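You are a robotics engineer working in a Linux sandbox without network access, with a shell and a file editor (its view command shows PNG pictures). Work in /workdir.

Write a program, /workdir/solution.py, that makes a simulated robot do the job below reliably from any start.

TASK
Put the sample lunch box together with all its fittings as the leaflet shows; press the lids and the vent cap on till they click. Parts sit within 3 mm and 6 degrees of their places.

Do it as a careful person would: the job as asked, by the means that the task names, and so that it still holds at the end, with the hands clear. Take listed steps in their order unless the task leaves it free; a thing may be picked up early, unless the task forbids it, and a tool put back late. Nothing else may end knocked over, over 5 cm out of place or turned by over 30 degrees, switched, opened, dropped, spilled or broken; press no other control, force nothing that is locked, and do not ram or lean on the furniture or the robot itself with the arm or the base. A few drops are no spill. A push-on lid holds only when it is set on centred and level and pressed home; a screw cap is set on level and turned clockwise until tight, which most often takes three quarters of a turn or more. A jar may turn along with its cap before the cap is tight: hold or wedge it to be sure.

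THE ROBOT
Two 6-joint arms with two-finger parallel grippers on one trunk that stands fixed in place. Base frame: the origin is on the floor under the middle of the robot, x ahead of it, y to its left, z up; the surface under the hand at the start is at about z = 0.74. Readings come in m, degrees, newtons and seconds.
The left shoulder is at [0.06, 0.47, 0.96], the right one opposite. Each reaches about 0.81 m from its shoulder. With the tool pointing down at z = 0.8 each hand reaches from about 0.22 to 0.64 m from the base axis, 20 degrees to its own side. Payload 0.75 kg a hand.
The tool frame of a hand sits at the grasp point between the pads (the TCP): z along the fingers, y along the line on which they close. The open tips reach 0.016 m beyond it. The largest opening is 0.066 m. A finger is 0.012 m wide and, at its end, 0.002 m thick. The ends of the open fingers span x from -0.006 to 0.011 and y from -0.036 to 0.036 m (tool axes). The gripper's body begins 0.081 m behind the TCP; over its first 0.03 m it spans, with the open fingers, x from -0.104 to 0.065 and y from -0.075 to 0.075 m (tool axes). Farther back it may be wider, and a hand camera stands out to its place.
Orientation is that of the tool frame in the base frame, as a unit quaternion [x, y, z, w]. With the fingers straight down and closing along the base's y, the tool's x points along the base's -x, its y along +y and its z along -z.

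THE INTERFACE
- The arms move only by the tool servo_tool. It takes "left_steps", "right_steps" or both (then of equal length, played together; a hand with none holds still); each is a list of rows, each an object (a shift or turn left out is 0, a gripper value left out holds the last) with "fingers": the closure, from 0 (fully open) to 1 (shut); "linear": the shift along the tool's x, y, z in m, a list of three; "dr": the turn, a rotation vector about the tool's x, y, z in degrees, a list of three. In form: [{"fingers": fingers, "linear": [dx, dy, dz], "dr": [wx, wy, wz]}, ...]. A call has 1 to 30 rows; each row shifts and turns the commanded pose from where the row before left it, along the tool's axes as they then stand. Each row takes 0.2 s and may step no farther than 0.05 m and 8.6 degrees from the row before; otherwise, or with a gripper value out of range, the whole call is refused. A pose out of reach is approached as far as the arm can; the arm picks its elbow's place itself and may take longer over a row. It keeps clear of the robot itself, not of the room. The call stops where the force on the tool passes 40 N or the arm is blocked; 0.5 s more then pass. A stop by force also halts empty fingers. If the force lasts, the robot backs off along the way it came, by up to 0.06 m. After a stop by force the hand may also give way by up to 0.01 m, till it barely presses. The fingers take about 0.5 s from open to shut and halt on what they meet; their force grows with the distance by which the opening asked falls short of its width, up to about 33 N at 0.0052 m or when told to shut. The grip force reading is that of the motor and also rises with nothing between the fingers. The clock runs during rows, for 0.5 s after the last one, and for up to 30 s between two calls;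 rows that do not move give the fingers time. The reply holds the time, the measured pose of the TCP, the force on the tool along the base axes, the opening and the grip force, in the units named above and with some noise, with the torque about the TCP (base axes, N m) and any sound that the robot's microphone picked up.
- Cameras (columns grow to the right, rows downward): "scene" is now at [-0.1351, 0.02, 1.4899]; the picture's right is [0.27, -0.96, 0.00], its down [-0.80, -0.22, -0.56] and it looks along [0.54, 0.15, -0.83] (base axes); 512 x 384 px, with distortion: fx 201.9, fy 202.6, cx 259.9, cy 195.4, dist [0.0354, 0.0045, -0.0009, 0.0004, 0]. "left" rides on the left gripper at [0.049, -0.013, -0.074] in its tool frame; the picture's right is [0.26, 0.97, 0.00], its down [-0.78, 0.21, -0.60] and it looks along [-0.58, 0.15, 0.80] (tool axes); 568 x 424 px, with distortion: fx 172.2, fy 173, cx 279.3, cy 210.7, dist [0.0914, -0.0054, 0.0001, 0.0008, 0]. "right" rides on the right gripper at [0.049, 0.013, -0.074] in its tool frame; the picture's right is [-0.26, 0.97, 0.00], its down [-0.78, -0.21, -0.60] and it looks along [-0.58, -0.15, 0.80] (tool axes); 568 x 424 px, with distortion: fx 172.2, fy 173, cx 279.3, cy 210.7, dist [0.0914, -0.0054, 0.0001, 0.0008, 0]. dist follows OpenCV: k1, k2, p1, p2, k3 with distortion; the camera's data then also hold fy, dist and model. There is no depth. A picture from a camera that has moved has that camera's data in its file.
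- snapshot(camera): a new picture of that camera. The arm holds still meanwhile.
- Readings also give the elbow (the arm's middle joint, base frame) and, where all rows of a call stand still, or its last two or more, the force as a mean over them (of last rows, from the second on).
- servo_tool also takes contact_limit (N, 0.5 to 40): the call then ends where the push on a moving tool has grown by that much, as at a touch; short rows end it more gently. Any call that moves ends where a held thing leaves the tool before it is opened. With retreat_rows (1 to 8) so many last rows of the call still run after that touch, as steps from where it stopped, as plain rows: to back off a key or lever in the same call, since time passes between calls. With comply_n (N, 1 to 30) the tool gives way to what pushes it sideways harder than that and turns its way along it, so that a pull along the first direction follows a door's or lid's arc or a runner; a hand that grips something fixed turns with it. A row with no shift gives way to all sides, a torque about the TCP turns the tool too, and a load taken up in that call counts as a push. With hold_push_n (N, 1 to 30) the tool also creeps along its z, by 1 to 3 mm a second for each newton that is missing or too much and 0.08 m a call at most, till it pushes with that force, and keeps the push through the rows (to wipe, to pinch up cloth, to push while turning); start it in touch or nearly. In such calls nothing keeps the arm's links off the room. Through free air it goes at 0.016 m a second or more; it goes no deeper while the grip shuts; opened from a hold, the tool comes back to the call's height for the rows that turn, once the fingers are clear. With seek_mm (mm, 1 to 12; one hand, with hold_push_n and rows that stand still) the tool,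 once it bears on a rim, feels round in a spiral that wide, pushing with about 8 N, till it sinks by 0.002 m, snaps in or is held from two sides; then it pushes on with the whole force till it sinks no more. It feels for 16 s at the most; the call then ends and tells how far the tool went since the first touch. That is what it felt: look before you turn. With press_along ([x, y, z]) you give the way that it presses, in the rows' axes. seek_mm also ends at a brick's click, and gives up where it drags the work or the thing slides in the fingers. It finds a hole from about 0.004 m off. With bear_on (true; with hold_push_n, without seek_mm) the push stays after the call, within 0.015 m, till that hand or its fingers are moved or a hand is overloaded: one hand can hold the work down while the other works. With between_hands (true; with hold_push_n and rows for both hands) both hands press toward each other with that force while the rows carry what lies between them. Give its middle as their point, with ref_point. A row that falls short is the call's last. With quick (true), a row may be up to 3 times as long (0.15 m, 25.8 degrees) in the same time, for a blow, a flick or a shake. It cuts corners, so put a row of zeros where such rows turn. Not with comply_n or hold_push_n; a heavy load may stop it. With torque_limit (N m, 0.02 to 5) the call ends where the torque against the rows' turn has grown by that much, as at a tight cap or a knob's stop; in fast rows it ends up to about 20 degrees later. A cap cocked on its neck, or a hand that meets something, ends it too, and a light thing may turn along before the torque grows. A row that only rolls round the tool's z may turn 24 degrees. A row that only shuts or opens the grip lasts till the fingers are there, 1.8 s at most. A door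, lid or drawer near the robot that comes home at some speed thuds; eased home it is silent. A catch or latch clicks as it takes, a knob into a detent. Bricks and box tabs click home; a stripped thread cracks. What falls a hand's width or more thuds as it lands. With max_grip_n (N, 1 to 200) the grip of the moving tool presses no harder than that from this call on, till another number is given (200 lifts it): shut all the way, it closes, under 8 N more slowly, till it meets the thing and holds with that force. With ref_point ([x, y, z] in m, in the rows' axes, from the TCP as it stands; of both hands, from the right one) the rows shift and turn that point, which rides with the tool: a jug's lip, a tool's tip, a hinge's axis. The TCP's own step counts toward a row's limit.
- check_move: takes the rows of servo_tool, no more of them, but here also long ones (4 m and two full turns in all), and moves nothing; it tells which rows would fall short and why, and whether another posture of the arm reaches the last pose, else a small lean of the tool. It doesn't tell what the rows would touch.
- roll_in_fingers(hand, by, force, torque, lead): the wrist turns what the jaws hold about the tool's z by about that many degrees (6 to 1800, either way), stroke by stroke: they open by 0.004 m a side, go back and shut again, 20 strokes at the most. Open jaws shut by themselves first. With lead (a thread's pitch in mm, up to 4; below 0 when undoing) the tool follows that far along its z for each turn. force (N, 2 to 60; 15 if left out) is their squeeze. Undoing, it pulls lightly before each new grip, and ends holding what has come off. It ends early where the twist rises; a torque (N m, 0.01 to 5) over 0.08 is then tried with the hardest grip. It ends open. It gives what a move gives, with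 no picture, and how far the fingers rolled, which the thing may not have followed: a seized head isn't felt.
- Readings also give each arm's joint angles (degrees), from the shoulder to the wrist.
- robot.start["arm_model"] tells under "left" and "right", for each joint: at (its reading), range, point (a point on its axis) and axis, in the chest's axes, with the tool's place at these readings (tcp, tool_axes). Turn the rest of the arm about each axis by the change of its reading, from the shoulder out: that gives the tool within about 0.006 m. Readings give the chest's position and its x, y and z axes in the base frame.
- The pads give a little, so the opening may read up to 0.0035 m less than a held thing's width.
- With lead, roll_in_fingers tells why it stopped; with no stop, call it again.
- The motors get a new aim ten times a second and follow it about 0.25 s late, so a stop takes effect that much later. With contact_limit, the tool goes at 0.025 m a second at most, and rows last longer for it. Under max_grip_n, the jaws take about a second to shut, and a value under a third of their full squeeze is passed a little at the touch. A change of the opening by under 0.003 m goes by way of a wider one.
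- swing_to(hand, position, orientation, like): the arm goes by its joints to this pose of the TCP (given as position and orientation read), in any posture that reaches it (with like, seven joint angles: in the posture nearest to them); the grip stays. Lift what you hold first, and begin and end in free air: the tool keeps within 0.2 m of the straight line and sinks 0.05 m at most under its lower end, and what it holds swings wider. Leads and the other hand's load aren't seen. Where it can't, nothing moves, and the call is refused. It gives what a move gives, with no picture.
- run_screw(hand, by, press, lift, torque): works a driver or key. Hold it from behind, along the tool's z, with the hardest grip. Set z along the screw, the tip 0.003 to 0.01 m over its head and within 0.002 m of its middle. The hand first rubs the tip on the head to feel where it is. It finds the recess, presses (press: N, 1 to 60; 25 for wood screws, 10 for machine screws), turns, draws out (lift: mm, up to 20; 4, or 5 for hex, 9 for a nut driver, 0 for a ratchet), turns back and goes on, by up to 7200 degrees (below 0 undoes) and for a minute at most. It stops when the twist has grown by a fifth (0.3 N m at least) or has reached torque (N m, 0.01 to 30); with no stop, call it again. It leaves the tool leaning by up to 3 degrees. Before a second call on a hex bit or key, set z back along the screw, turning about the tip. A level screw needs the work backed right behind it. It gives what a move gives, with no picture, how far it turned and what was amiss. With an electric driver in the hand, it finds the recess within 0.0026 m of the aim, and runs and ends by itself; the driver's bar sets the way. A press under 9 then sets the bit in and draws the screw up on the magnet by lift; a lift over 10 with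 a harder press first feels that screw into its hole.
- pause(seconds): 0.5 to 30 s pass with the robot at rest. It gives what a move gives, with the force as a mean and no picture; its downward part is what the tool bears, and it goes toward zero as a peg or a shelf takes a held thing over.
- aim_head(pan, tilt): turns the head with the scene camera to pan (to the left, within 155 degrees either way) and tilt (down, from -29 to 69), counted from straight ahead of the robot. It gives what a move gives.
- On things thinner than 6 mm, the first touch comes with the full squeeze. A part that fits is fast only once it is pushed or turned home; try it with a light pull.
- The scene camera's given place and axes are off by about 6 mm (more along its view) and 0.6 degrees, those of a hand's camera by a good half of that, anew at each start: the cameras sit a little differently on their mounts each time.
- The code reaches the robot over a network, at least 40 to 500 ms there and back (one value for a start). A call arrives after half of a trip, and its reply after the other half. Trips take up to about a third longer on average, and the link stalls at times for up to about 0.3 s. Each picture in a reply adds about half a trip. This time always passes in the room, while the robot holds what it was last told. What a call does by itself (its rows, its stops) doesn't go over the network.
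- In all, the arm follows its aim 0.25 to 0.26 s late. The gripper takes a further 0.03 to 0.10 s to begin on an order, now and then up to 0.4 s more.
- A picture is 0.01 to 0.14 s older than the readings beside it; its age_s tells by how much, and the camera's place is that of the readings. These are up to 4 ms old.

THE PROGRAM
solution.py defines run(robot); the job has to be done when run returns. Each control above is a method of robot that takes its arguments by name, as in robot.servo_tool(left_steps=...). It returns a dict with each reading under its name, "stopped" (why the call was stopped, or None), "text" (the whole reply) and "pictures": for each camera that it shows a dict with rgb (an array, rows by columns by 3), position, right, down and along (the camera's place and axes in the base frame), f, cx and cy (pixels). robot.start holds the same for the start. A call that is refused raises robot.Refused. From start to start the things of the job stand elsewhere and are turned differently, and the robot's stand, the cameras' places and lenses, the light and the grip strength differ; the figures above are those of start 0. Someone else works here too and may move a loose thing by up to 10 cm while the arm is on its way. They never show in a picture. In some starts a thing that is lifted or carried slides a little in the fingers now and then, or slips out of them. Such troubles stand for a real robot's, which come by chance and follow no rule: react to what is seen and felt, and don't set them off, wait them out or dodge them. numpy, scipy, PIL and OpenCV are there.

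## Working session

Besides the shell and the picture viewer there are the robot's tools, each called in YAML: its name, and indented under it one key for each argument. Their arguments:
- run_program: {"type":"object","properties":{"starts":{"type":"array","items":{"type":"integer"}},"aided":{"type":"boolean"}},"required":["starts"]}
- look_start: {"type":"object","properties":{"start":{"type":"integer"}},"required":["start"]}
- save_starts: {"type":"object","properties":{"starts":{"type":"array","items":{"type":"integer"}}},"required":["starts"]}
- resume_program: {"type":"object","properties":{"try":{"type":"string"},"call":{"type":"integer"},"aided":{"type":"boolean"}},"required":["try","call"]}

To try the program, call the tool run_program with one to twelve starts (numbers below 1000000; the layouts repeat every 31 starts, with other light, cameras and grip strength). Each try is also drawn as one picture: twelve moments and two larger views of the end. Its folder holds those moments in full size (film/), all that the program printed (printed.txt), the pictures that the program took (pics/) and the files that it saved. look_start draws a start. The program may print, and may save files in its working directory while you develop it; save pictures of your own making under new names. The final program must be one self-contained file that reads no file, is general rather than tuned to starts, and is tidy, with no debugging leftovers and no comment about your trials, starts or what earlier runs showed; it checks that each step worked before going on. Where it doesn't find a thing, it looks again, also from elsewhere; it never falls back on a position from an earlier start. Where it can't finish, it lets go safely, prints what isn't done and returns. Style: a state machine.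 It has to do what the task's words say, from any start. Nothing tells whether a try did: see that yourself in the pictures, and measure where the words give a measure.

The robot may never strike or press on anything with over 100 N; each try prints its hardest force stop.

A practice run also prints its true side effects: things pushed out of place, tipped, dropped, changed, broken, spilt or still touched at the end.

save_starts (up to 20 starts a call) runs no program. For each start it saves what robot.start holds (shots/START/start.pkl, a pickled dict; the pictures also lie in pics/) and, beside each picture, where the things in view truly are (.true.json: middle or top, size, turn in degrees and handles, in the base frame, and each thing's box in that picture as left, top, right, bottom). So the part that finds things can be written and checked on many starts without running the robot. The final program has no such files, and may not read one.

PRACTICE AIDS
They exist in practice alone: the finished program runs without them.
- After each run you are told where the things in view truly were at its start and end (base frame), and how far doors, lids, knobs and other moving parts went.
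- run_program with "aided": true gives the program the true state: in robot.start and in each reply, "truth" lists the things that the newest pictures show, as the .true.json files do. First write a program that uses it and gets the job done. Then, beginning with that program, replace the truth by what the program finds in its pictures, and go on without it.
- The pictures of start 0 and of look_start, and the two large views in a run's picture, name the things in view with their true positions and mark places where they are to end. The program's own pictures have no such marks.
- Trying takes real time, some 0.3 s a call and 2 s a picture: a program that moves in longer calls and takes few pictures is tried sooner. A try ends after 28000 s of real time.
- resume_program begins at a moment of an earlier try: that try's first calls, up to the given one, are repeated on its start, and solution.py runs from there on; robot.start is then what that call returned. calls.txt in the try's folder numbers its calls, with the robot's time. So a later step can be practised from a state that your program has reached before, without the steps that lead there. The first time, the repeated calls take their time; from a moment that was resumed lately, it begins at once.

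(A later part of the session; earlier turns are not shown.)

```bash
cd /workdir; ls; ls src runs; wc -l src/*; cat core.py
```

```text
ba.py
ba2.py
cols.py
core.py
fitarm.py
fitbox.py
fitbox2.py
fitfing.py
fitfing2.py
geo.py
leaf.py
mont.py
off.py
pics
reg.py
runs
shots
solution.py
src
start0
tab.py
up.py
v
runs:
002_start1
004_start1
005_start1
006_start10
006_start3
006_start41
007_start3

src:
a_geometry.py
b_shapes.py
base0.py
c_parts.py
d_vision.py
e_kinematics.py
  106 src/a_geometry.py
  111 src/b_shapes.py
   37 src/base0.py
   18 src/c_parts.py
  211 src/d_vision.py
   60 src/e_kinematics.py
  543 total
import glob,pickle
for f in sorted(glob.glob('/workdir/src/[a-y]_*.py')): exec(compile(open(f).read(),f,'exec'))
np.set_printoptions(precision=1,suppress=True,linewidth=170)
def camT(p):
    u,_,v=np.linalg.svd(np.array([p['right'],p['down'],p['along']],float).T); return pose_of(u@v,1000*np.array(p['position']))
def truthT(e,name):
    t=[t for t in e['truth'] if t['name']==name]
    return on_table(1000*t[0]['centre'][0],1000*t[0]['centre'][1],t[0]['yaw']) if t else None
def draw(view,items,scale=2,crop=None):
    im=view.rgb[...,::-1]*np.array([.92,1,1.04]); im=np.clip(255*(im/1.55)**0.8,0,255).astype(np.uint8)
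    im=cv2.resize(im,None,fx=scale,fy=scale,interpolation=cv2.INTER_CUBIC); allp=[]
    for it in items:
        pts,px,n,k=Matcher(view,it[0],it[2] if len(it)>2 else ()).visible(it[1]); allp.append(px)
        for u,kk in zip((px+.5)*scale-.5,k): cv2.circle(im,tuple(np.round(u*16).astype(int)),14,[(0,0,255),(255,0,0),(0,255,255),(255,0,255)][kk],-1,cv2.LINE_AA,4)
    if crop:
        px=np.concatenate(allp) if allp else np.zeros((0,2)); c=(px.min(0)+px.max(0))/2*scale if len(px) else view.size*scale/2
        im=cv2.getRectSubPix(im,crop,(float(int(c[0])),float(int(c[1]))))
    return im
def tile(ims,c,f='/workdir/v/a.png'):
    ims=list(ims)
    while len(ims)%c: ims.append(ims[0]*0)
    cv2.imwrite(f,np.vstack([np.hstack(ims[i:i+c]) for i in range(0,len(ims),c)]))
```

```bash
cd /workdir; cat src/a_geometry.py src/b_shapes.py src/c_parts.py
```

```text
"""Puts the sample lunch box together as its leaflet shows.

Lengths are in mm and angles in degrees; a pose is a 4x4 matrix. The arms read their
poses only roughly, so each one is first calibrated with its own camera, and every grasp
and every placing is then guided by fitting the outlines of the parts to its pictures.
"""
import itertools
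from collections import namedtuple

import cv2
import numpy as np
from scipy.ndimage import gaussian_filter1d
from scipy.optimize import least_squares
from scipy.spatial import ConvexHull
from scipy.spatial.transform import Rotation

# ---------------------------------------------------------------- geometry

TABLE = 740.0
X, Y, Z = np.eye(3)
norm = np.linalg.norm


def unit(vectors):
    vectors = np.asarray(vectors, float)
    return vectors / (norm(vectors, axis=-1, keepdims=True) + 1e-12)


def wrap(angle):
    return (angle + 180) % 360 - 180


def turn(vector):
    """The rotation matrix of a rotation vector."""
    return cv2.Rodrigues(np.radians(np.asarray(vector, float)))[0]


def turn_vector(rotation):
    return Rotation.from_matrix(rotation).as_rotvec(degrees=True)


def pose_of(rotation, position):
    pose = np.eye(4)
    pose[:3, :3], pose[:3, 3] = rotation, position
    return pose


def shift(x=0.0, y=0.0, z=0.0):
    return pose_of(np.eye(3), (x, y, z))


def spin(axis, angle):
    return pose_of(turn(axis * angle), 0)


def inverse(pose):
    return pose_of(pose[:3, :3].T, -pose[:3, :3].T @ pose[:3, 3])


def carry(pose, points):
    return np.asarray(points, float) @ pose[:3, :3].T + pose[:3, 3]


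def from_twist(twist):
    return pose_of(turn(twist[3:]), twist[:3])


def to_twist(pose):
    return np.r_[pose[:3, 3], turn_vector(pose[:3, :3])]


def apart(a, b):
    """The distance and the angle between two poses."""
    twist = to_twist(inverse(a) @ b)
    return norm(twist[:3]), norm(twist[3:])


def between(a, b, share):
    return a @ from_twist(share * to_twist(inverse(a) @ b))


def heading(vector):
    return np.degrees(np.arctan2(vector[1], vector[0]))


def angle_between(a, b):
    return np.degrees(np.arccos(np.clip((unit(a) * unit(b)).sum(-1), -1, 1)))


def on_table(x, y, yaw=0.0):
    return pose_of(turn(Z * yaw), (x, y, TABLE))


def cross_matrix(v):
    return np.array([[0, -v[2], v[1]], [v[2], 0, -v[0]], [-v[1], v[0], 0]])


def adjoint(pose):
    """Maps a small twist in the frame `pose` to the same motion in its parent frame."""
    rotation = pose[:3, :3]
    lever = np.radians(cross_matrix(pose[:3, 3]) @ rotation)
    return np.block([[rotation, lever], [np.zeros((3, 3)), rotation]])


def spread(*sigmas):
    return np.diag(np.square(sigmas, dtype=float))


# ---------------------------------------------------------------- shapes

class Solid:
    """A convex piece of a thing."""

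    def __init__(self, corners):
        self.corners = np.array(corners, float)
        self.hull = ConvexHull(self.corners)
        planes = np.unique(self.hull.equations.round(6), axis=0)
        self.normals, self.offsets = planes[:, :3], planes[:, 3]

    def gap(self, points):
        """How far points lie outside (below zero: inside)."""
        return (points @ self.normals.T + self.offsets).max(-1)

    def crossing(self, eye, points):
        """Where the rays from the eye enter and leave, with 1 at the points."""
        slope = (points - eye) @ self.normals.T
        slope[abs(slope) < 1e-9] = 1e-9
        at = -(self.normals @ eye + self.offsets + 0.1) / slope
        return np.where(slope < 0, at, 0).max(1), np.where(slope > 0, at, np.inf).min(1)

    def edges(self, pitch):
        """Samples along the edges: point, tangent and the normals of both faces."""
        rows, planes = [], self.hull.equations[:, :3]
        for face, others in enumerate(self.hull.neighbors):
            for corner, other in enumerate(others):
                if other > face and planes[face] @ planes[other] < 0.9999:
                    a, b = self.corners[np.delete(self.hull.simplices[face], corner)]
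                    rows.append(edge(a, b, planes[face], planes[other], pitch))
        return np.concatenate(rows)


def edge(a, b, first, second, pitch):
    a, b = np.array(a, float), np.array(b, float)
    count = max(1, round(norm(b - a) / pitch))
    return np.array([[a + (b - a) * (i + 0.5) / count, unit(b - a), first, second] for i in range(count)])


def ring(centre, radius, count, level=Z, side=1):
    """Samples of a level circular edge whose wall faces outward (side 1) or inward (-1)."""
    radials = [turn(Z * 360 * i / count) @ X for i in range(count)]
    return np.array([[centre + radius * out, np.cross(Z, out), level, side * out] for out in radials])


def block(xs, ys, zs):
    return Solid(list(itertools.product(xs, ys, zs)))


def drum(*levels, sides=32, middle=0.0, stretch=1.0):
    """A solid of revolution through the given (radius, height) levels."""
    angles = np.arange(sides) * 2 * np.pi / sides
    return Solid([(middle + stretch * r * np.cos(a), r * np.sin(a), z) for r, z in levels for a in angles])


COLOUR_EDGE, BRIGHT_EDGE, DARK_EDGE, ANY_EDGE = range(4)
Outline = namedtuple("Outline", "points tangents inward kinds")


class Shape:
    """A thing's solids and the edges by which it is recognised."""

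    def __init__(self, colour, solids, edges=None, pitch=2.0):
        self.colour, self.solids = colour, solids
        edges = np.concatenate([solid.edges(pitch) for solid in solids] if edges is None else edges)
        points, first, second = edges[:, 0], edges[:, 2], edges[:, 3]
        free = np.ones(len(edges), bool)
        for a, b in ((first, second), (second, first)):
            along_face = unit(a * (a * b).sum(1, keepdims=True) - b)
            free &= (self.gap(points + 0.3 * a + 0.1 * along_face) > 0)
        self.edges = edges[free]
        self.corners = np.concatenate([solid.corners for solid in solids])
        self.middle = (self.corners.min(0) + self.corners.max(0)) / 2
        self.radius = norm(self.corners - self.middle, axis=1).max()

    def gap(self, points):
        return np.min([solid.gap(points) for solid in self.solids], axis=0)

    def cover(self, eye, points):
        """Which points this shape hides from the eye, and which it stands behind."""
        front, back = np.zeros((2, len(points)), bool)
        for solid in self.solids:
            enter, leave = solid.crossing(eye, points)
            front |= (enter < leave) & (enter < 1)
            back |= (enter < leave) & (enter >= 1)
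        return front, back

    def outline(self, eye, up):
        """The edges that show from the eye, each with the kind of contrast to expect."""
        points, tangents, first, second = self.edges.transpose(1, 0, 2)
        sight = unit(eye - points)
        facing_first, facing_second = (first * sight).sum(1), (second * sight).sum(1)
        border = (facing_first > 0) != (facing_second > 0)
        crease = (np.minimum(facing_first, facing_second) > 0.2) & (abs((first - second) @ up) > 0.6)
        swap = np.where(border, facing_second > 0, second @ up > first @ up)[:, None]
        face, other = np.where(swap, second, first), np.where(swap, first, second)
        inward = np.where(border[:, None], -unit(face + other), unit(face * (face * other).sum(1, keepdims=True) - other))
        keep = np.flatnonzero(border | crease)
        hidden, backed = self.cover(eye, points[keep])
        lit, outer = (face @ up > 0.7)[keep], border[keep] & ~backed
        if self.colour == "black":
            kinds, usable = np.full(len(keep), DARK_EDGE), outer
        elif self.colour == "white":
            kinds, usable = np.where(lit, BRIGHT_EDGE, ANY_EDGE), lit | outer
        else:
            kinds, usable = np.where(outer, COLOUR_EDGE, BRIGHT_EDGE), lit | outer
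        usable = usable & ~hidden
        keep = keep[usable]
        return Outline(points[keep], tangents[keep], inward[keep], kinds[usable])


# ---------------------------------------------------------------- the kit

def box_shape(half_x=95.0, half_y=63.0, top=62.0, wall=3.0, foot=1.0, seat_x=51.7, seat_y=29.5,
              seat_inner=18.8, seat_outer=21.75, seat_top=7.5):
    solids = [block((-half_x, half_x), (-half_y, half_y), (foot, 3))]
    edges = []
    for side in (-1, 1):
        solids += [block((-half_x, half_x), (side * half_y, side * (half_y - wall)), (foot, top)),
                   block((side * half_x, side * (half_x - wall)), (-half_y, half_y), (foot, top))]
        for out, half, along in ((side * Y, half_y, X * (half_x - 7)), (side * X, half_x, Y * (half_y - 7))):
            for middle, first, second in ((out * half + Z * top, Z, out), (out * (half - wall) + Z * top, Z, -out),
                                          (out * half + Z * foot, -Z, out)):
                edges.append(edge(middle - along, middle + along, first, second, 2.5))
        seat = np.array([seat_x, side * seat_y, seat_top])
        edges += [ring(seat, seat_inner, 30, side=-1), ring(seat, seat_outer, 30)]
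    return Shape("green", solids, edges)
```

```bash
cd /workdir; cat src/d_vision.py src/e_kinematics.py; cat src/base0.py; cat solution.py | tail -60
```

```text
# ---------------------------------------------------------------- pictures

# Colours as shares of the table top's red, green and blue, which takes out a camera's cast.
COLOURS = {name: np.array(value, np.float32) for name, value in {
    "table": (1.0, 1.0, 1.0), "white": (1.28, 1.34, 1.44), "wood": (0.88, 0.73, 0.60),
    "green": (0.75, 0.97, 0.94), "orange": (1.25, 0.68, 0.29), "purple": (0.70, 0.54, 1.02),
    "yellow": (0.68, 0.56, 0.19), "pink": (1.22, 0.75, 0.96), "blue": (0.54, 0.88, 1.35),
    "red": (1.04, 0.26, 0.25), "black": (0.25, 0.26, 0.28)}.items()}

Fit = namedtuple("Fit", "pose support count covariance")


def sample(image, pixels, method=cv2.INTER_LINEAR):
    """The image's values at an array of (column, row) places."""
    grid = np.asarray(pixels, np.float32)
    flat = grid.reshape(-1, grid.shape[-2], 2)
    values = cv2.remap(image, flat[..., 0], flat[..., 1], method, borderMode=cv2.BORDER_REPLICATE)
    return values.reshape(grid.shape[:-1] + image.shape[2:])


def off_colour(rgb, colour):
    """What is left of pixels when every shade of one colour is taken out."""
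    colour = unit(colour).astype(np.float32)
    return norm(rgb - (rgb @ colour)[..., None] * colour, axis=-1)


class View:
    """One picture with its lens, its camera's pose and what stands in its way."""

    def __init__(self, picture, pose, tint=None):
        self.pose = pose
        self.focal = np.array([picture["f"], picture.get("fy", picture["f"])])
        self.centre = np.array([picture["cx"], picture["cy"]]) - 0.5
        self.distortion = np.array(picture.get("dist", np.zeros(5)), float)
        raw = np.asarray(picture["rgb"], np.float32)
        self.size = np.array(raw.shape[1::-1])
        self.masked = np.zeros(raw.shape[:2], np.uint8)
        self.tint = self.table_tint(raw) if tint is None else tint
        self.rgb = raw / self.tint

    def table_tint(self, raw):
        grid = np.stack(np.meshgrid(np.arange(280, 680, 6), np.arange(-300, 340, 6), TABLE), -1).reshape(-1, 3)
        pixels = self.pixels(grid)
        values = sample(cv2.blur(raw, (3, 3)), pixels[self.shows(pixels)])
        values = values[values.mean(1) > 0.7 * np.percentile(values.mean(1), 80)]
        for limit in (6, 3, 2):
            values = values[angle_between(values, np.median(values, axis=0)) < limit]
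        return np.median(values, axis=0)

    def project(self, points):
        """The pixels of points given in the camera's frame."""
        flat = np.clip(points[..., :2] / np.maximum(points[..., 2:], 1e-3), -2.2, 2.2)
        x, y = flat[..., 0], flat[..., 1]
        k1, k2, p1, p2, _ = self.distortion
        r2 = x * x + y * y
        gain = 1 + r2 * (k1 + k2 * r2) + 2 * (p1 * y + p2 * x)
        return np.stack([x * gain + p2 * r2, y * gain + p1 * r2], -1) * self.focal + self.centre

    def pixels(self, points):
        return self.project(carry(inverse(self.pose), points))

    def rays(self, pixels):
        lens = np.array([[self.focal[0], 0, self.centre[0]], [0, self.focal[1], self.centre[1]], [0, 0, 1]])
        pixels = np.asarray(pixels, float).reshape(-1, 1, 2)
        flat = cv2.undistortPointsIter(pixels, lens, self.distortion, None, None, (3, 30, 1e-6))[:, 0]
        return np.c_[flat, np.ones(len(flat))] @ self.pose[:3, :3].T

    def on_level(self, pixels, height):
        rays, eye = self.rays(pixels), self.pose[:3, 3]
        return eye + rays * ((height - eye[2]) / np.minimum(rays[:, 2], -1e-3))[:, None]

    def shows(self, pixels):
        inside = ((pixels > 3) & (pixels < self.size - 4)).all(-1)
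        whole = np.clip(pixels, 0, self.size - 1).round().astype(int)
        return inside & (self.masked[whole[..., 1], whole[..., 0]] == 0)

    def silhouette(self, shape, pose, grow=0):
        mask = np.zeros_like(self.masked)
        for solid in shape.solids:
            points = carry(inverse(self.pose) @ pose, solid.corners)
            flat = (points[:, :2] / np.maximum(points[:, 2:], 3)).astype(np.float32)
            rim = cv2.convexHull(flat)[:, 0]
            rim = np.concatenate(np.linspace(rim, np.roll(rim, -1, 0), 8, endpoint=False, axis=1))
            cv2.fillPoly(mask, [self.project(np.c_[rim, np.ones(len(rim))]).round().astype(np.int32)], 1)
        return cv2.dilate(mask, np.ones((2 * grow + 1,) * 2, np.uint8)) if grow else mask


class Matcher:
    """Fits a shape's pose to the edges in one view."""

    def __init__(self, view, shape, others=()):
        self.view, self.shape = view, shape
        self.others = others
        self.colour = COLOURS[shape.colour]

    def visible(self, pose):
        """The outline's points that show, with their pixels, outward normals and kinds."""
        view, eye = self.view, self.view.pose[:3, 3]
        outline = self.shape.outline(carry(inverse(pose), eye), pose[2, :3])
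        points = carry(pose, outline.points)
        pixels = view.pixels(points)
        along = view.pixels(points + 0.1 * outline.tangents @ pose[:3, :3].T) - pixels
        inward = view.pixels(points + 0.1 * outline.inward @ pose[:3, :3].T) - pixels
        normals = unit(along[:, ::-1] * (1, -1))
        normals *= -np.sign((normals * inward).sum(1, keepdims=True))
        keep = view.shows(pixels)
        for shape, place in self.others:
            back = inverse(place)
            for reach in (-1.5, 1.5):
                beside = points[keep] + reach * outline.inward[keep] @ pose[:3, :3].T
                keep[keep] = ~shape.cover(carry(back, eye), carry(back, beside))[0]
        keep = np.flatnonzero(keep)
        cells = np.c_[pixels[keep] // 2.5, normals[keep].round()]
        keep = keep[np.unique(cells, axis=0, return_index=True)[1]]
        return outline.points[keep], pixels[keep], normals[keep], outline.kinds[keep]

    def edge_offsets(self, pixels, normals, kinds, reach):
        """How far along each normal the picture's edge lies, and how clear it is (0 to 1)."""
        steps = np.arange(-reach - 2, reach + 2.1, 0.5)
        sideways = normals[:, ::-1] * (1, -1)
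        line = pixels[:, None] + steps[:, None] * normals[:, None]
        profile = np.mean([sample(self.view.rgb, line + k * sideways[:, None], cv2.INTER_CUBIC)
                           for k in (-1.5, -0.5, 0.5, 1.5)], axis=0)
        slope = 2 * gaussian_filter1d(profile, 1.3, axis=1, order=1)
        foreign = 2 * gaussian_filter1d(off_colour(profile, self.colour), 1.5, axis=1, order=1)
        vivid = off_colour(np.ones(3, np.float32), self.colour)
        response = np.choose(kinds[:, None], [foreign / (0.02 + 0.1 * vivid), -slope.mean(2) / 0.07,
                                              slope.mean(2) / 0.1, norm(slope, axis=2) / 0.12])
        peaks = np.zeros_like(response)
        middle = response[:, 1:-1]
        peaks[:, 1:-1] = np.where((middle >= response[:, :-2]) & (middle > response[:, 2:]), middle.clip(0), 0)
        peaks *= abs(steps) <= reach
        best = (peaks * np.exp(-(steps / reach) ** 2)).argmax(1).clip(1, len(steps) - 2)
        rows = np.arange(len(pixels))
        before, at, after = (response[rows, best + k] for k in (-1, 0, 1))
        offsets = steps[best] + 0.5 * np.clip(0.5 * (before - after) / (before - 2 * at + after - 1e-9), -1, 1)
        return offsets, np.clip(1.5 * peaks[rows, best] - 0.3, 0, 1)

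    def jacobian(self, pose, points, normals):
        seen = inverse(self.view.pose) @ pose
        base = self.view.project(carry(seen, points))
        moved = [self.view.project(carry(seen @ from_twist(0.01 * step), points)) for step in np.eye(6)]
        return np.stack([((pixels - base) * normals).sum(1) / 0.01 for pixels in moved], 1)

    def search(self, guess, covariance, tries=4):
        """Likely poses within the covariance, by a random search from coarse to fine."""
        points, pixels, normals, kinds = self.visible(guess)
        if len(points) < 8:
            return []
        jacobian = self.jacobian(guess, points, normals)
        doubt = np.sqrt(np.median(((jacobian @ covariance) * jacobian).sum(1)))
        random = np.random.default_rng(0)
        chosen = random.permutation(len(points))[:140]
        low = np.maximum(pixels.min(0) - 4 * doubt - 10, 0).astype(int)
        high = np.minimum(pixels.max(0) + 4 * doubt + 10, self.view.size).astype(int)
        points, normals, kinds = points[chosen], normals[chosen], kinds[chosen]
        window = np.s_[low[1]:high[1], low[0]:high[0]]
        rgb = cv2.GaussianBlur(self.view.rgb[window], (0, 0), 0.7)
        vivid = off_colour(unit(np.ones(3)), self.colour)
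        foreign = np.minimum(off_colour(rgb, self.colour) / (norm(rgb, axis=2) + 0.05) / max(vivid, 0.1), 1)
        layers = np.dstack([foreign, 2.5 * np.log(rgb.mean(2) + 0.2)]).astype(np.float32)
        clear = 1.0 - self.view.masked[window].astype(np.float32)
        seen, root = inverse(self.view.pose) @ guess, np.linalg.cholesky(covariance)
        draws = random.normal(size=(1200, 6)) * 1.2
        for blur in np.geomspace(np.clip(0.6 * doubt, 1.2, 7), 0.9, 5):
            weight = cv2.GaussianBlur(clear, (0, 0), blur)[..., None] + 1e-3
            soft = cv2.GaussianBlur(layers * clear[..., None], (0, 0), blur) / weight
            slopes = np.stack([cv2.Sobel(soft, -1, 1, 0), cv2.Sobel(soft, -1, 0, 1)], -1) * (np.hypot(blur, 1) / 8)
            slopes *= clear[..., None, None] / (norm(slopes, axis=-1, keepdims=True) + 0.12)
            slopes[[0, -1]] = slopes[:, [0, -1]] = 0
            twists = draws @ root.T
            turned = points @ Rotation.from_rotvec(twists[:, 3:], degrees=True).as_matrix().transpose(0, 2, 1)
            spots = self.view.project(carry(seen, turned + twists[:, None, :3])).round().astype(int)
            spots = np.clip(spots - low, 0, high - low - 1)
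            rise = (slopes[spots[..., 1], spots[..., 0], np.minimum(kinds, 1)] * normals).sum(-1)
            rise = np.where(kinds == ANY_EDGE, abs(rise), np.where(kinds == BRIGHT_EDGE, -rise, rise))
            best = draws[np.argsort(0.003 * (draws ** 2).sum(1) - rise.clip(-0.1).mean(1))[:30]]
            draws = np.r_[best, best[random.integers(0, 30, 450)]
                          + random.multivariate_normal(np.zeros(6), 0.4 * np.cov(best.T), 450)]
        return [guess @ from_twist(root @ draw) for draw in best[:5 * tries:5]]

    def refine(self, pose, guess, covariance, reaches=(3.5, 2.5, 1.5)):
        """The pose near `pose` that best suits both the edges and the guess."""
        stiffness = np.linalg.inv(covariance)
        for reach in reaches:
            points, pixels, normals, kinds = self.visible(pose)
            if len(points) < 8:
                return Fit(guess, 0.0, 0, covariance)
            offsets, clearness = self.edge_offsets(pixels, normals, kinds, reach)
            jacobian, strayed = self.jacobian(pose, points, normals), to_twist(inverse(guess) @ pose)
            trust = clearness * np.where(kinds == BRIGHT_EDGE, 0.6, 1) / (0.3 + 0.003 * len(points))
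            step = np.zeros(6)
            for scale in np.geomspace(reach, max(0.2 * reach, 0.45), 6):
                weights = trust / (1 + ((offsets - jacobian @ step) / scale) ** 2) ** 2
                information = jacobian.T @ (jacobian * weights[:, None]) + stiffness
                step = np.linalg.solve(information, jacobian.T @ (weights * offsets) - stiffness @ strayed)
            pose = pose @ from_twist(step)
        agreement = np.minimum(2 * clearness, 1) * np.exp(-0.5 * ((offsets - jacobian @ step) / 0.7) ** 2)
        return Fit(pose, agreement.mean(), len(points), np.linalg.inv(information))

    def fit(self, guess, covariance):
        stiffness = np.linalg.inv(covariance)

        def merit(fit):
            strayed = to_twist(inverse(guess) @ fit.pose)
            return fit.support - 0.004 * strayed @ stiffness @ strayed

        starts = [guess] + self.search(guess, covariance, 2)
        return max((self.refine(start, guess, covariance) for start in starts), key=merit)


# ---------------------------------------------------------------- kinematics

class Linkage:
    """An arm's six joints: swivel, shoulder, elbow, forearm roll, wrist pitch and tool roll."""

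    LOW = np.array([-170, -100, 22, -170, 12, -170])
    HIGH = np.array([170, 68, 160, 170, 122, 170])

    def __init__(self, model, chest):
        points = 1000 * np.array(model["point"])
        side = model["axis"][0][2]
        self.signs = np.array([side, 1, 1, side, 1, side])
        angles = self.signed(model["at"])
        self.shoulder = 1000 * np.array(chest) + points[1]
        self.upper = (turn(Z * angles[0]) @ turn(Y * angles[1])).T @ (points[3] - points[1]) * (1, 0, 1)
        self.fore = norm(points[5] - points[3])
        self.hand = norm(1000 * np.array(model["tcp"]) - points[5])

    def signed(self, readings):
        return np.delete(readings, 2) * self.signs

    def frames(self, angles):
        """The tool's pose, and each joint's axis and a point on it."""
        rotation, rotations = np.eye(3), []
        for axis, angle in zip((Z, Y, Y, Z, Y, Z), angles):
            rotation = rotation @ turn(axis * angle)
            rotations.append(rotation)
        elbow = self.shoulder + rotations[1] @ self.upper
        wrist = elbow + rotations[2][:, 2] * self.fore
        axes = np.array([r[:, i] for r, i in zip(rotations, (2, 1, 1, 2, 1, 2))])
        points = np.array([self.shoulder, self.shoulder, elbow, wrist, wrist, wrist])
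        return pose_of(rotation, wrist + rotation[:, 2] * self.hand), axes, points

    def tool(self, angles):
        return self.frames(angles)[0]

    def jacobian(self, angles):
        """The tool's shift and turn, along the base axes, for a degree of each joint."""
        tool, axes, points = self.frames(angles)
        return np.c_[np.radians(np.cross(axes, tool[:3, 3] - points)), axes].T

    def angles(self, tool):
        """The joint angles for a tool pose; out of reach, the elbow comes out straight."""
        wrist = tool[:3, 3] - tool[:3, 2] * self.hand - self.shoulder
        upper, far = norm(self.upper), norm(wrist)
        crook = np.degrees(np.arctan2(self.upper[0], self.upper[2]))
        bend = np.arccos(np.clip((far ** 2 - upper ** 2 - self.fore ** 2) / (2 * upper * self.fore), -1, 1))
        lift = np.arctan2(self.fore * np.sin(bend), upper + self.fore * np.cos(bend))
        swivel = heading(wrist)
        shoulder = np.degrees(np.arctan2(norm(wrist[:2]), wrist[2]) - lift) - crook
        elbow = np.degrees(bend) + crook
        rest = (turn(Z * swivel) @ turn(Y * (shoulder + elbow))).T @ tool[:3, :3]
        return np.array([swivel, shoulder, elbow, heading(rest[:, 2]), angle_between(rest[:, 2], Z),
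                         heading((-rest[2, 0], rest[2, 1]))])

    def margin(self, angles):
        """How far the nearest joint limit is."""
        return min((angles - self.LOW).min(), (self.HIGH - angles).min())
import numpy as np, cv2, pickle, time
from scipy.spatial.transform import Rotation as Rot
DOWN=np.diag([-1.,1,-1])
def Rz(a): return Rot.from_euler('z',a,degrees=True).as_matrix()
def Ry(a): return Rot.from_euler('y',a,degrees=True).as_matrix()
def Rx(a): return Rot.from_euler('x',a,degrees=True).as_matrix()
SH={'left':np.array([.06,.47,.96]),'right':np.array([.06,-.47,.96])}
CAMP={'left':np.array([.049,-.013,-.074]),'right':np.array([.049,.013,-.074])}
class Bot:
    def __init__(s,robot):
        s.r=robot; s.last=robot.start; s.log=[]
        s.cmd={h:s.meas(h) for h in SH}
    def meas(s,h): return np.array(s.last[h+'_position']),Rot.from_quat(s.last[h+'_orientation']).as_matrix()
    def move(s,h,p,R,still=0,step=0.04,f=None,quiet=False,**kw):
        p=np.array(p,float)
        d=np.linalg.norm(p-0.2*R[:,2]-SH[h])
        if d>0.597: print('UNREACH',h,p,d); return None
        p0,R0=s.cmd[h]
        rv=Rot.from_matrix(R0.T@R).as_rotvec()
        n=int(max(np.linalg.norm(p-p0)/step,np.degrees(np.linalg.norm(rv))/8))+1
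        rows=[];Rc=R0
        for i in range(n):
            rows.append(dict(linear=list(Rc.T@(p-p0)/n),dr=list(np.degrees(rv)/n)))
            Rc=Rc@Rot.from_rotvec(rv/n).as_matrix()
        if f is not None: rows[0]['fingers']=f
        rows+=[{'linear':[0,0,0]}]*still
        r=s.last=s.r.servo_tool(**{h+'_steps':rows},**kw)
        s.cmd[h]=(p,R)
        pm,Rm=s.meas(h)
        if not quiet: print(h,p.round(4),'err',np.round(1000*(pm-p),1),np.round(Rot.from_matrix(Rm@R.T).as_rotvec(degrees=True),2),r['stopped'],r[h+'_force'],r[h+'_joint angles'],r[h+'_grip_width'],r['time'])
        if r['stopped'] or np.linalg.norm(pm-p)>0.025: s.cmd[h]=(pm,Rm)
        return r
    def snap(s,h,tag=''):
        r=s.r.snapshot(camera=h)
        s.log.append(dict(h=h,tag=tag,pic=r['pictures'][h],truth=r.get('truth'),cmd=dict(s.cmd),last={k:v for k,v in s.last.items() if k not in('pictures','text','truth','arm_model')}))
        return r
    def save(s): pickle.dump(s.log,open('log.pkl','wb'))
        return np.delete(readings, 2) * self.signs

    def frames(self, angles):
        """The tool's pose, and each joint's axis and a point on it."""
        rotation, rotations = np.eye(3), []
        for axis, angle in zip((Z, Y, Y, Z, Y, Z), angles):
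            rotation = rotation @ turn(axis * angle)
            rotations.append(rotation)
        elbow = self.shoulder + rotations[1] @ self.upper
        wrist = elbow + rotations[2][:, 2] * self.fore
        axes = np.array([r[:, i] for r, i in zip(rotations, (2, 1, 1, 2, 1, 2))])
        points = np.array([self.shoulder, self.shoulder, elbow, wrist, wrist, wrist])
        return pose_of(rotation, wrist + rotation[:, 2] * self.hand), axes, points

    def tool(self, angles):
        return self.frames(angles)[0]

    def jacobian(self, angles):
        """The tool's shift and turn, along the base axes, for a degree of each joint."""
        tool, axes, points = self.frames(angles)
        return np.c_[np.radians(np.cross(axes, tool[:3, 3] - points)), axes].T

    def angles(self, tool):
        """The joint angles for a tool pose; out of reach, the elbow comes out straight."""
        wrist = tool[:3, 3] - tool[:3, 2] * self.hand - self.shoulder
        upper, far = norm(self.upper), norm(wrist)
        crook = np.degrees(np.arctan2(self.upper[0], self.upper[2]))
        bend = np.arccos(np.clip((far ** 2 - upper ** 2 - self.fore ** 2) / (2 * upper * self.fore), -1, 1))
        lift = np.arctan2(self.fore * np.sin(bend), upper + self.fore * np.cos(bend))
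        swivel = heading(wrist)
        shoulder = np.degrees(np.arctan2(norm(wrist[:2]), wrist[2]) - lift) - crook
        elbow = np.degrees(bend) + crook
        rest = (turn(Z * swivel) @ turn(Y * (shoulder + elbow))).T @ tool[:3, :3]
        return np.array([swivel, shoulder, elbow, heading(rest[:, 2]), angle_between(rest[:, 2], Z),
                         heading((-rest[2, 0], rest[2, 1]))])

    def margin(self, angles):
        """How far the nearest joint limit is."""
        return min((angles - self.LOW).min(), (self.HIGH - angles).min())
import pickle
def run(robot):
    rng=np.random.default_rng(0); log=[]
    for h,sg in(('left',1),('right',-1)):
        K=Linkage(robot.start['arm_model'][h],robot.start['chest position'])
        for P in (shift(400,120*sg,900)@spin(Y,170),shift(380,330*sg,870)@spin(Z,70)@spin(Y,180),shift(600,150*sg,880)@spin(Z,-30*sg)@spin(Y,140)):
            r=robot.swing_to(hand=h,position=list(P[:3,3]/1000),orientation=list(Rotation.from_matrix(P[:3,:3]).as_quat()))
            q0=K.angles(P); cmd=P; log.append((h,q0,r,'swing'))
            for i in range(25):
                q=q0+rng.uniform(-1.6,1.6,6)*[1,1,1,2,2,2]; T=K.tool(q); tw=to_twist(inverse(cmd)@T)/2
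                half=cmd@from_twist(tw); tw2=to_twist(inverse(half)@T)
                r=robot.servo_tool(**{h+'_steps':[dict(linear=list(t[:3]/1000),dr=list(t[3:])) for t in(tw,tw2)]}); cmd=T
                log.append((h,q,r,'move'))
                r=robot.pause(seconds=1.0); log.append((h,q,r,'pause'))
        if h=='left':
            print(robot.check_move(left_steps=[dict(linear=[0,0,0.01])]))
            print(robot.check_move(left_steps=[dict(linear=[0,0,0.3])])['text'])
            print(log[0][2]['text'][-300:])
        P=shift(350,400*sg,1000)@spin(Y,180)
        robot.swing_to(hand=h,position=list(P[:3,3]/1000),orientation=list(Rotation.from_matrix(P[:3,:3]).as_quat()))
    pickle.dump(log,open('log.pkl','wb'))
```

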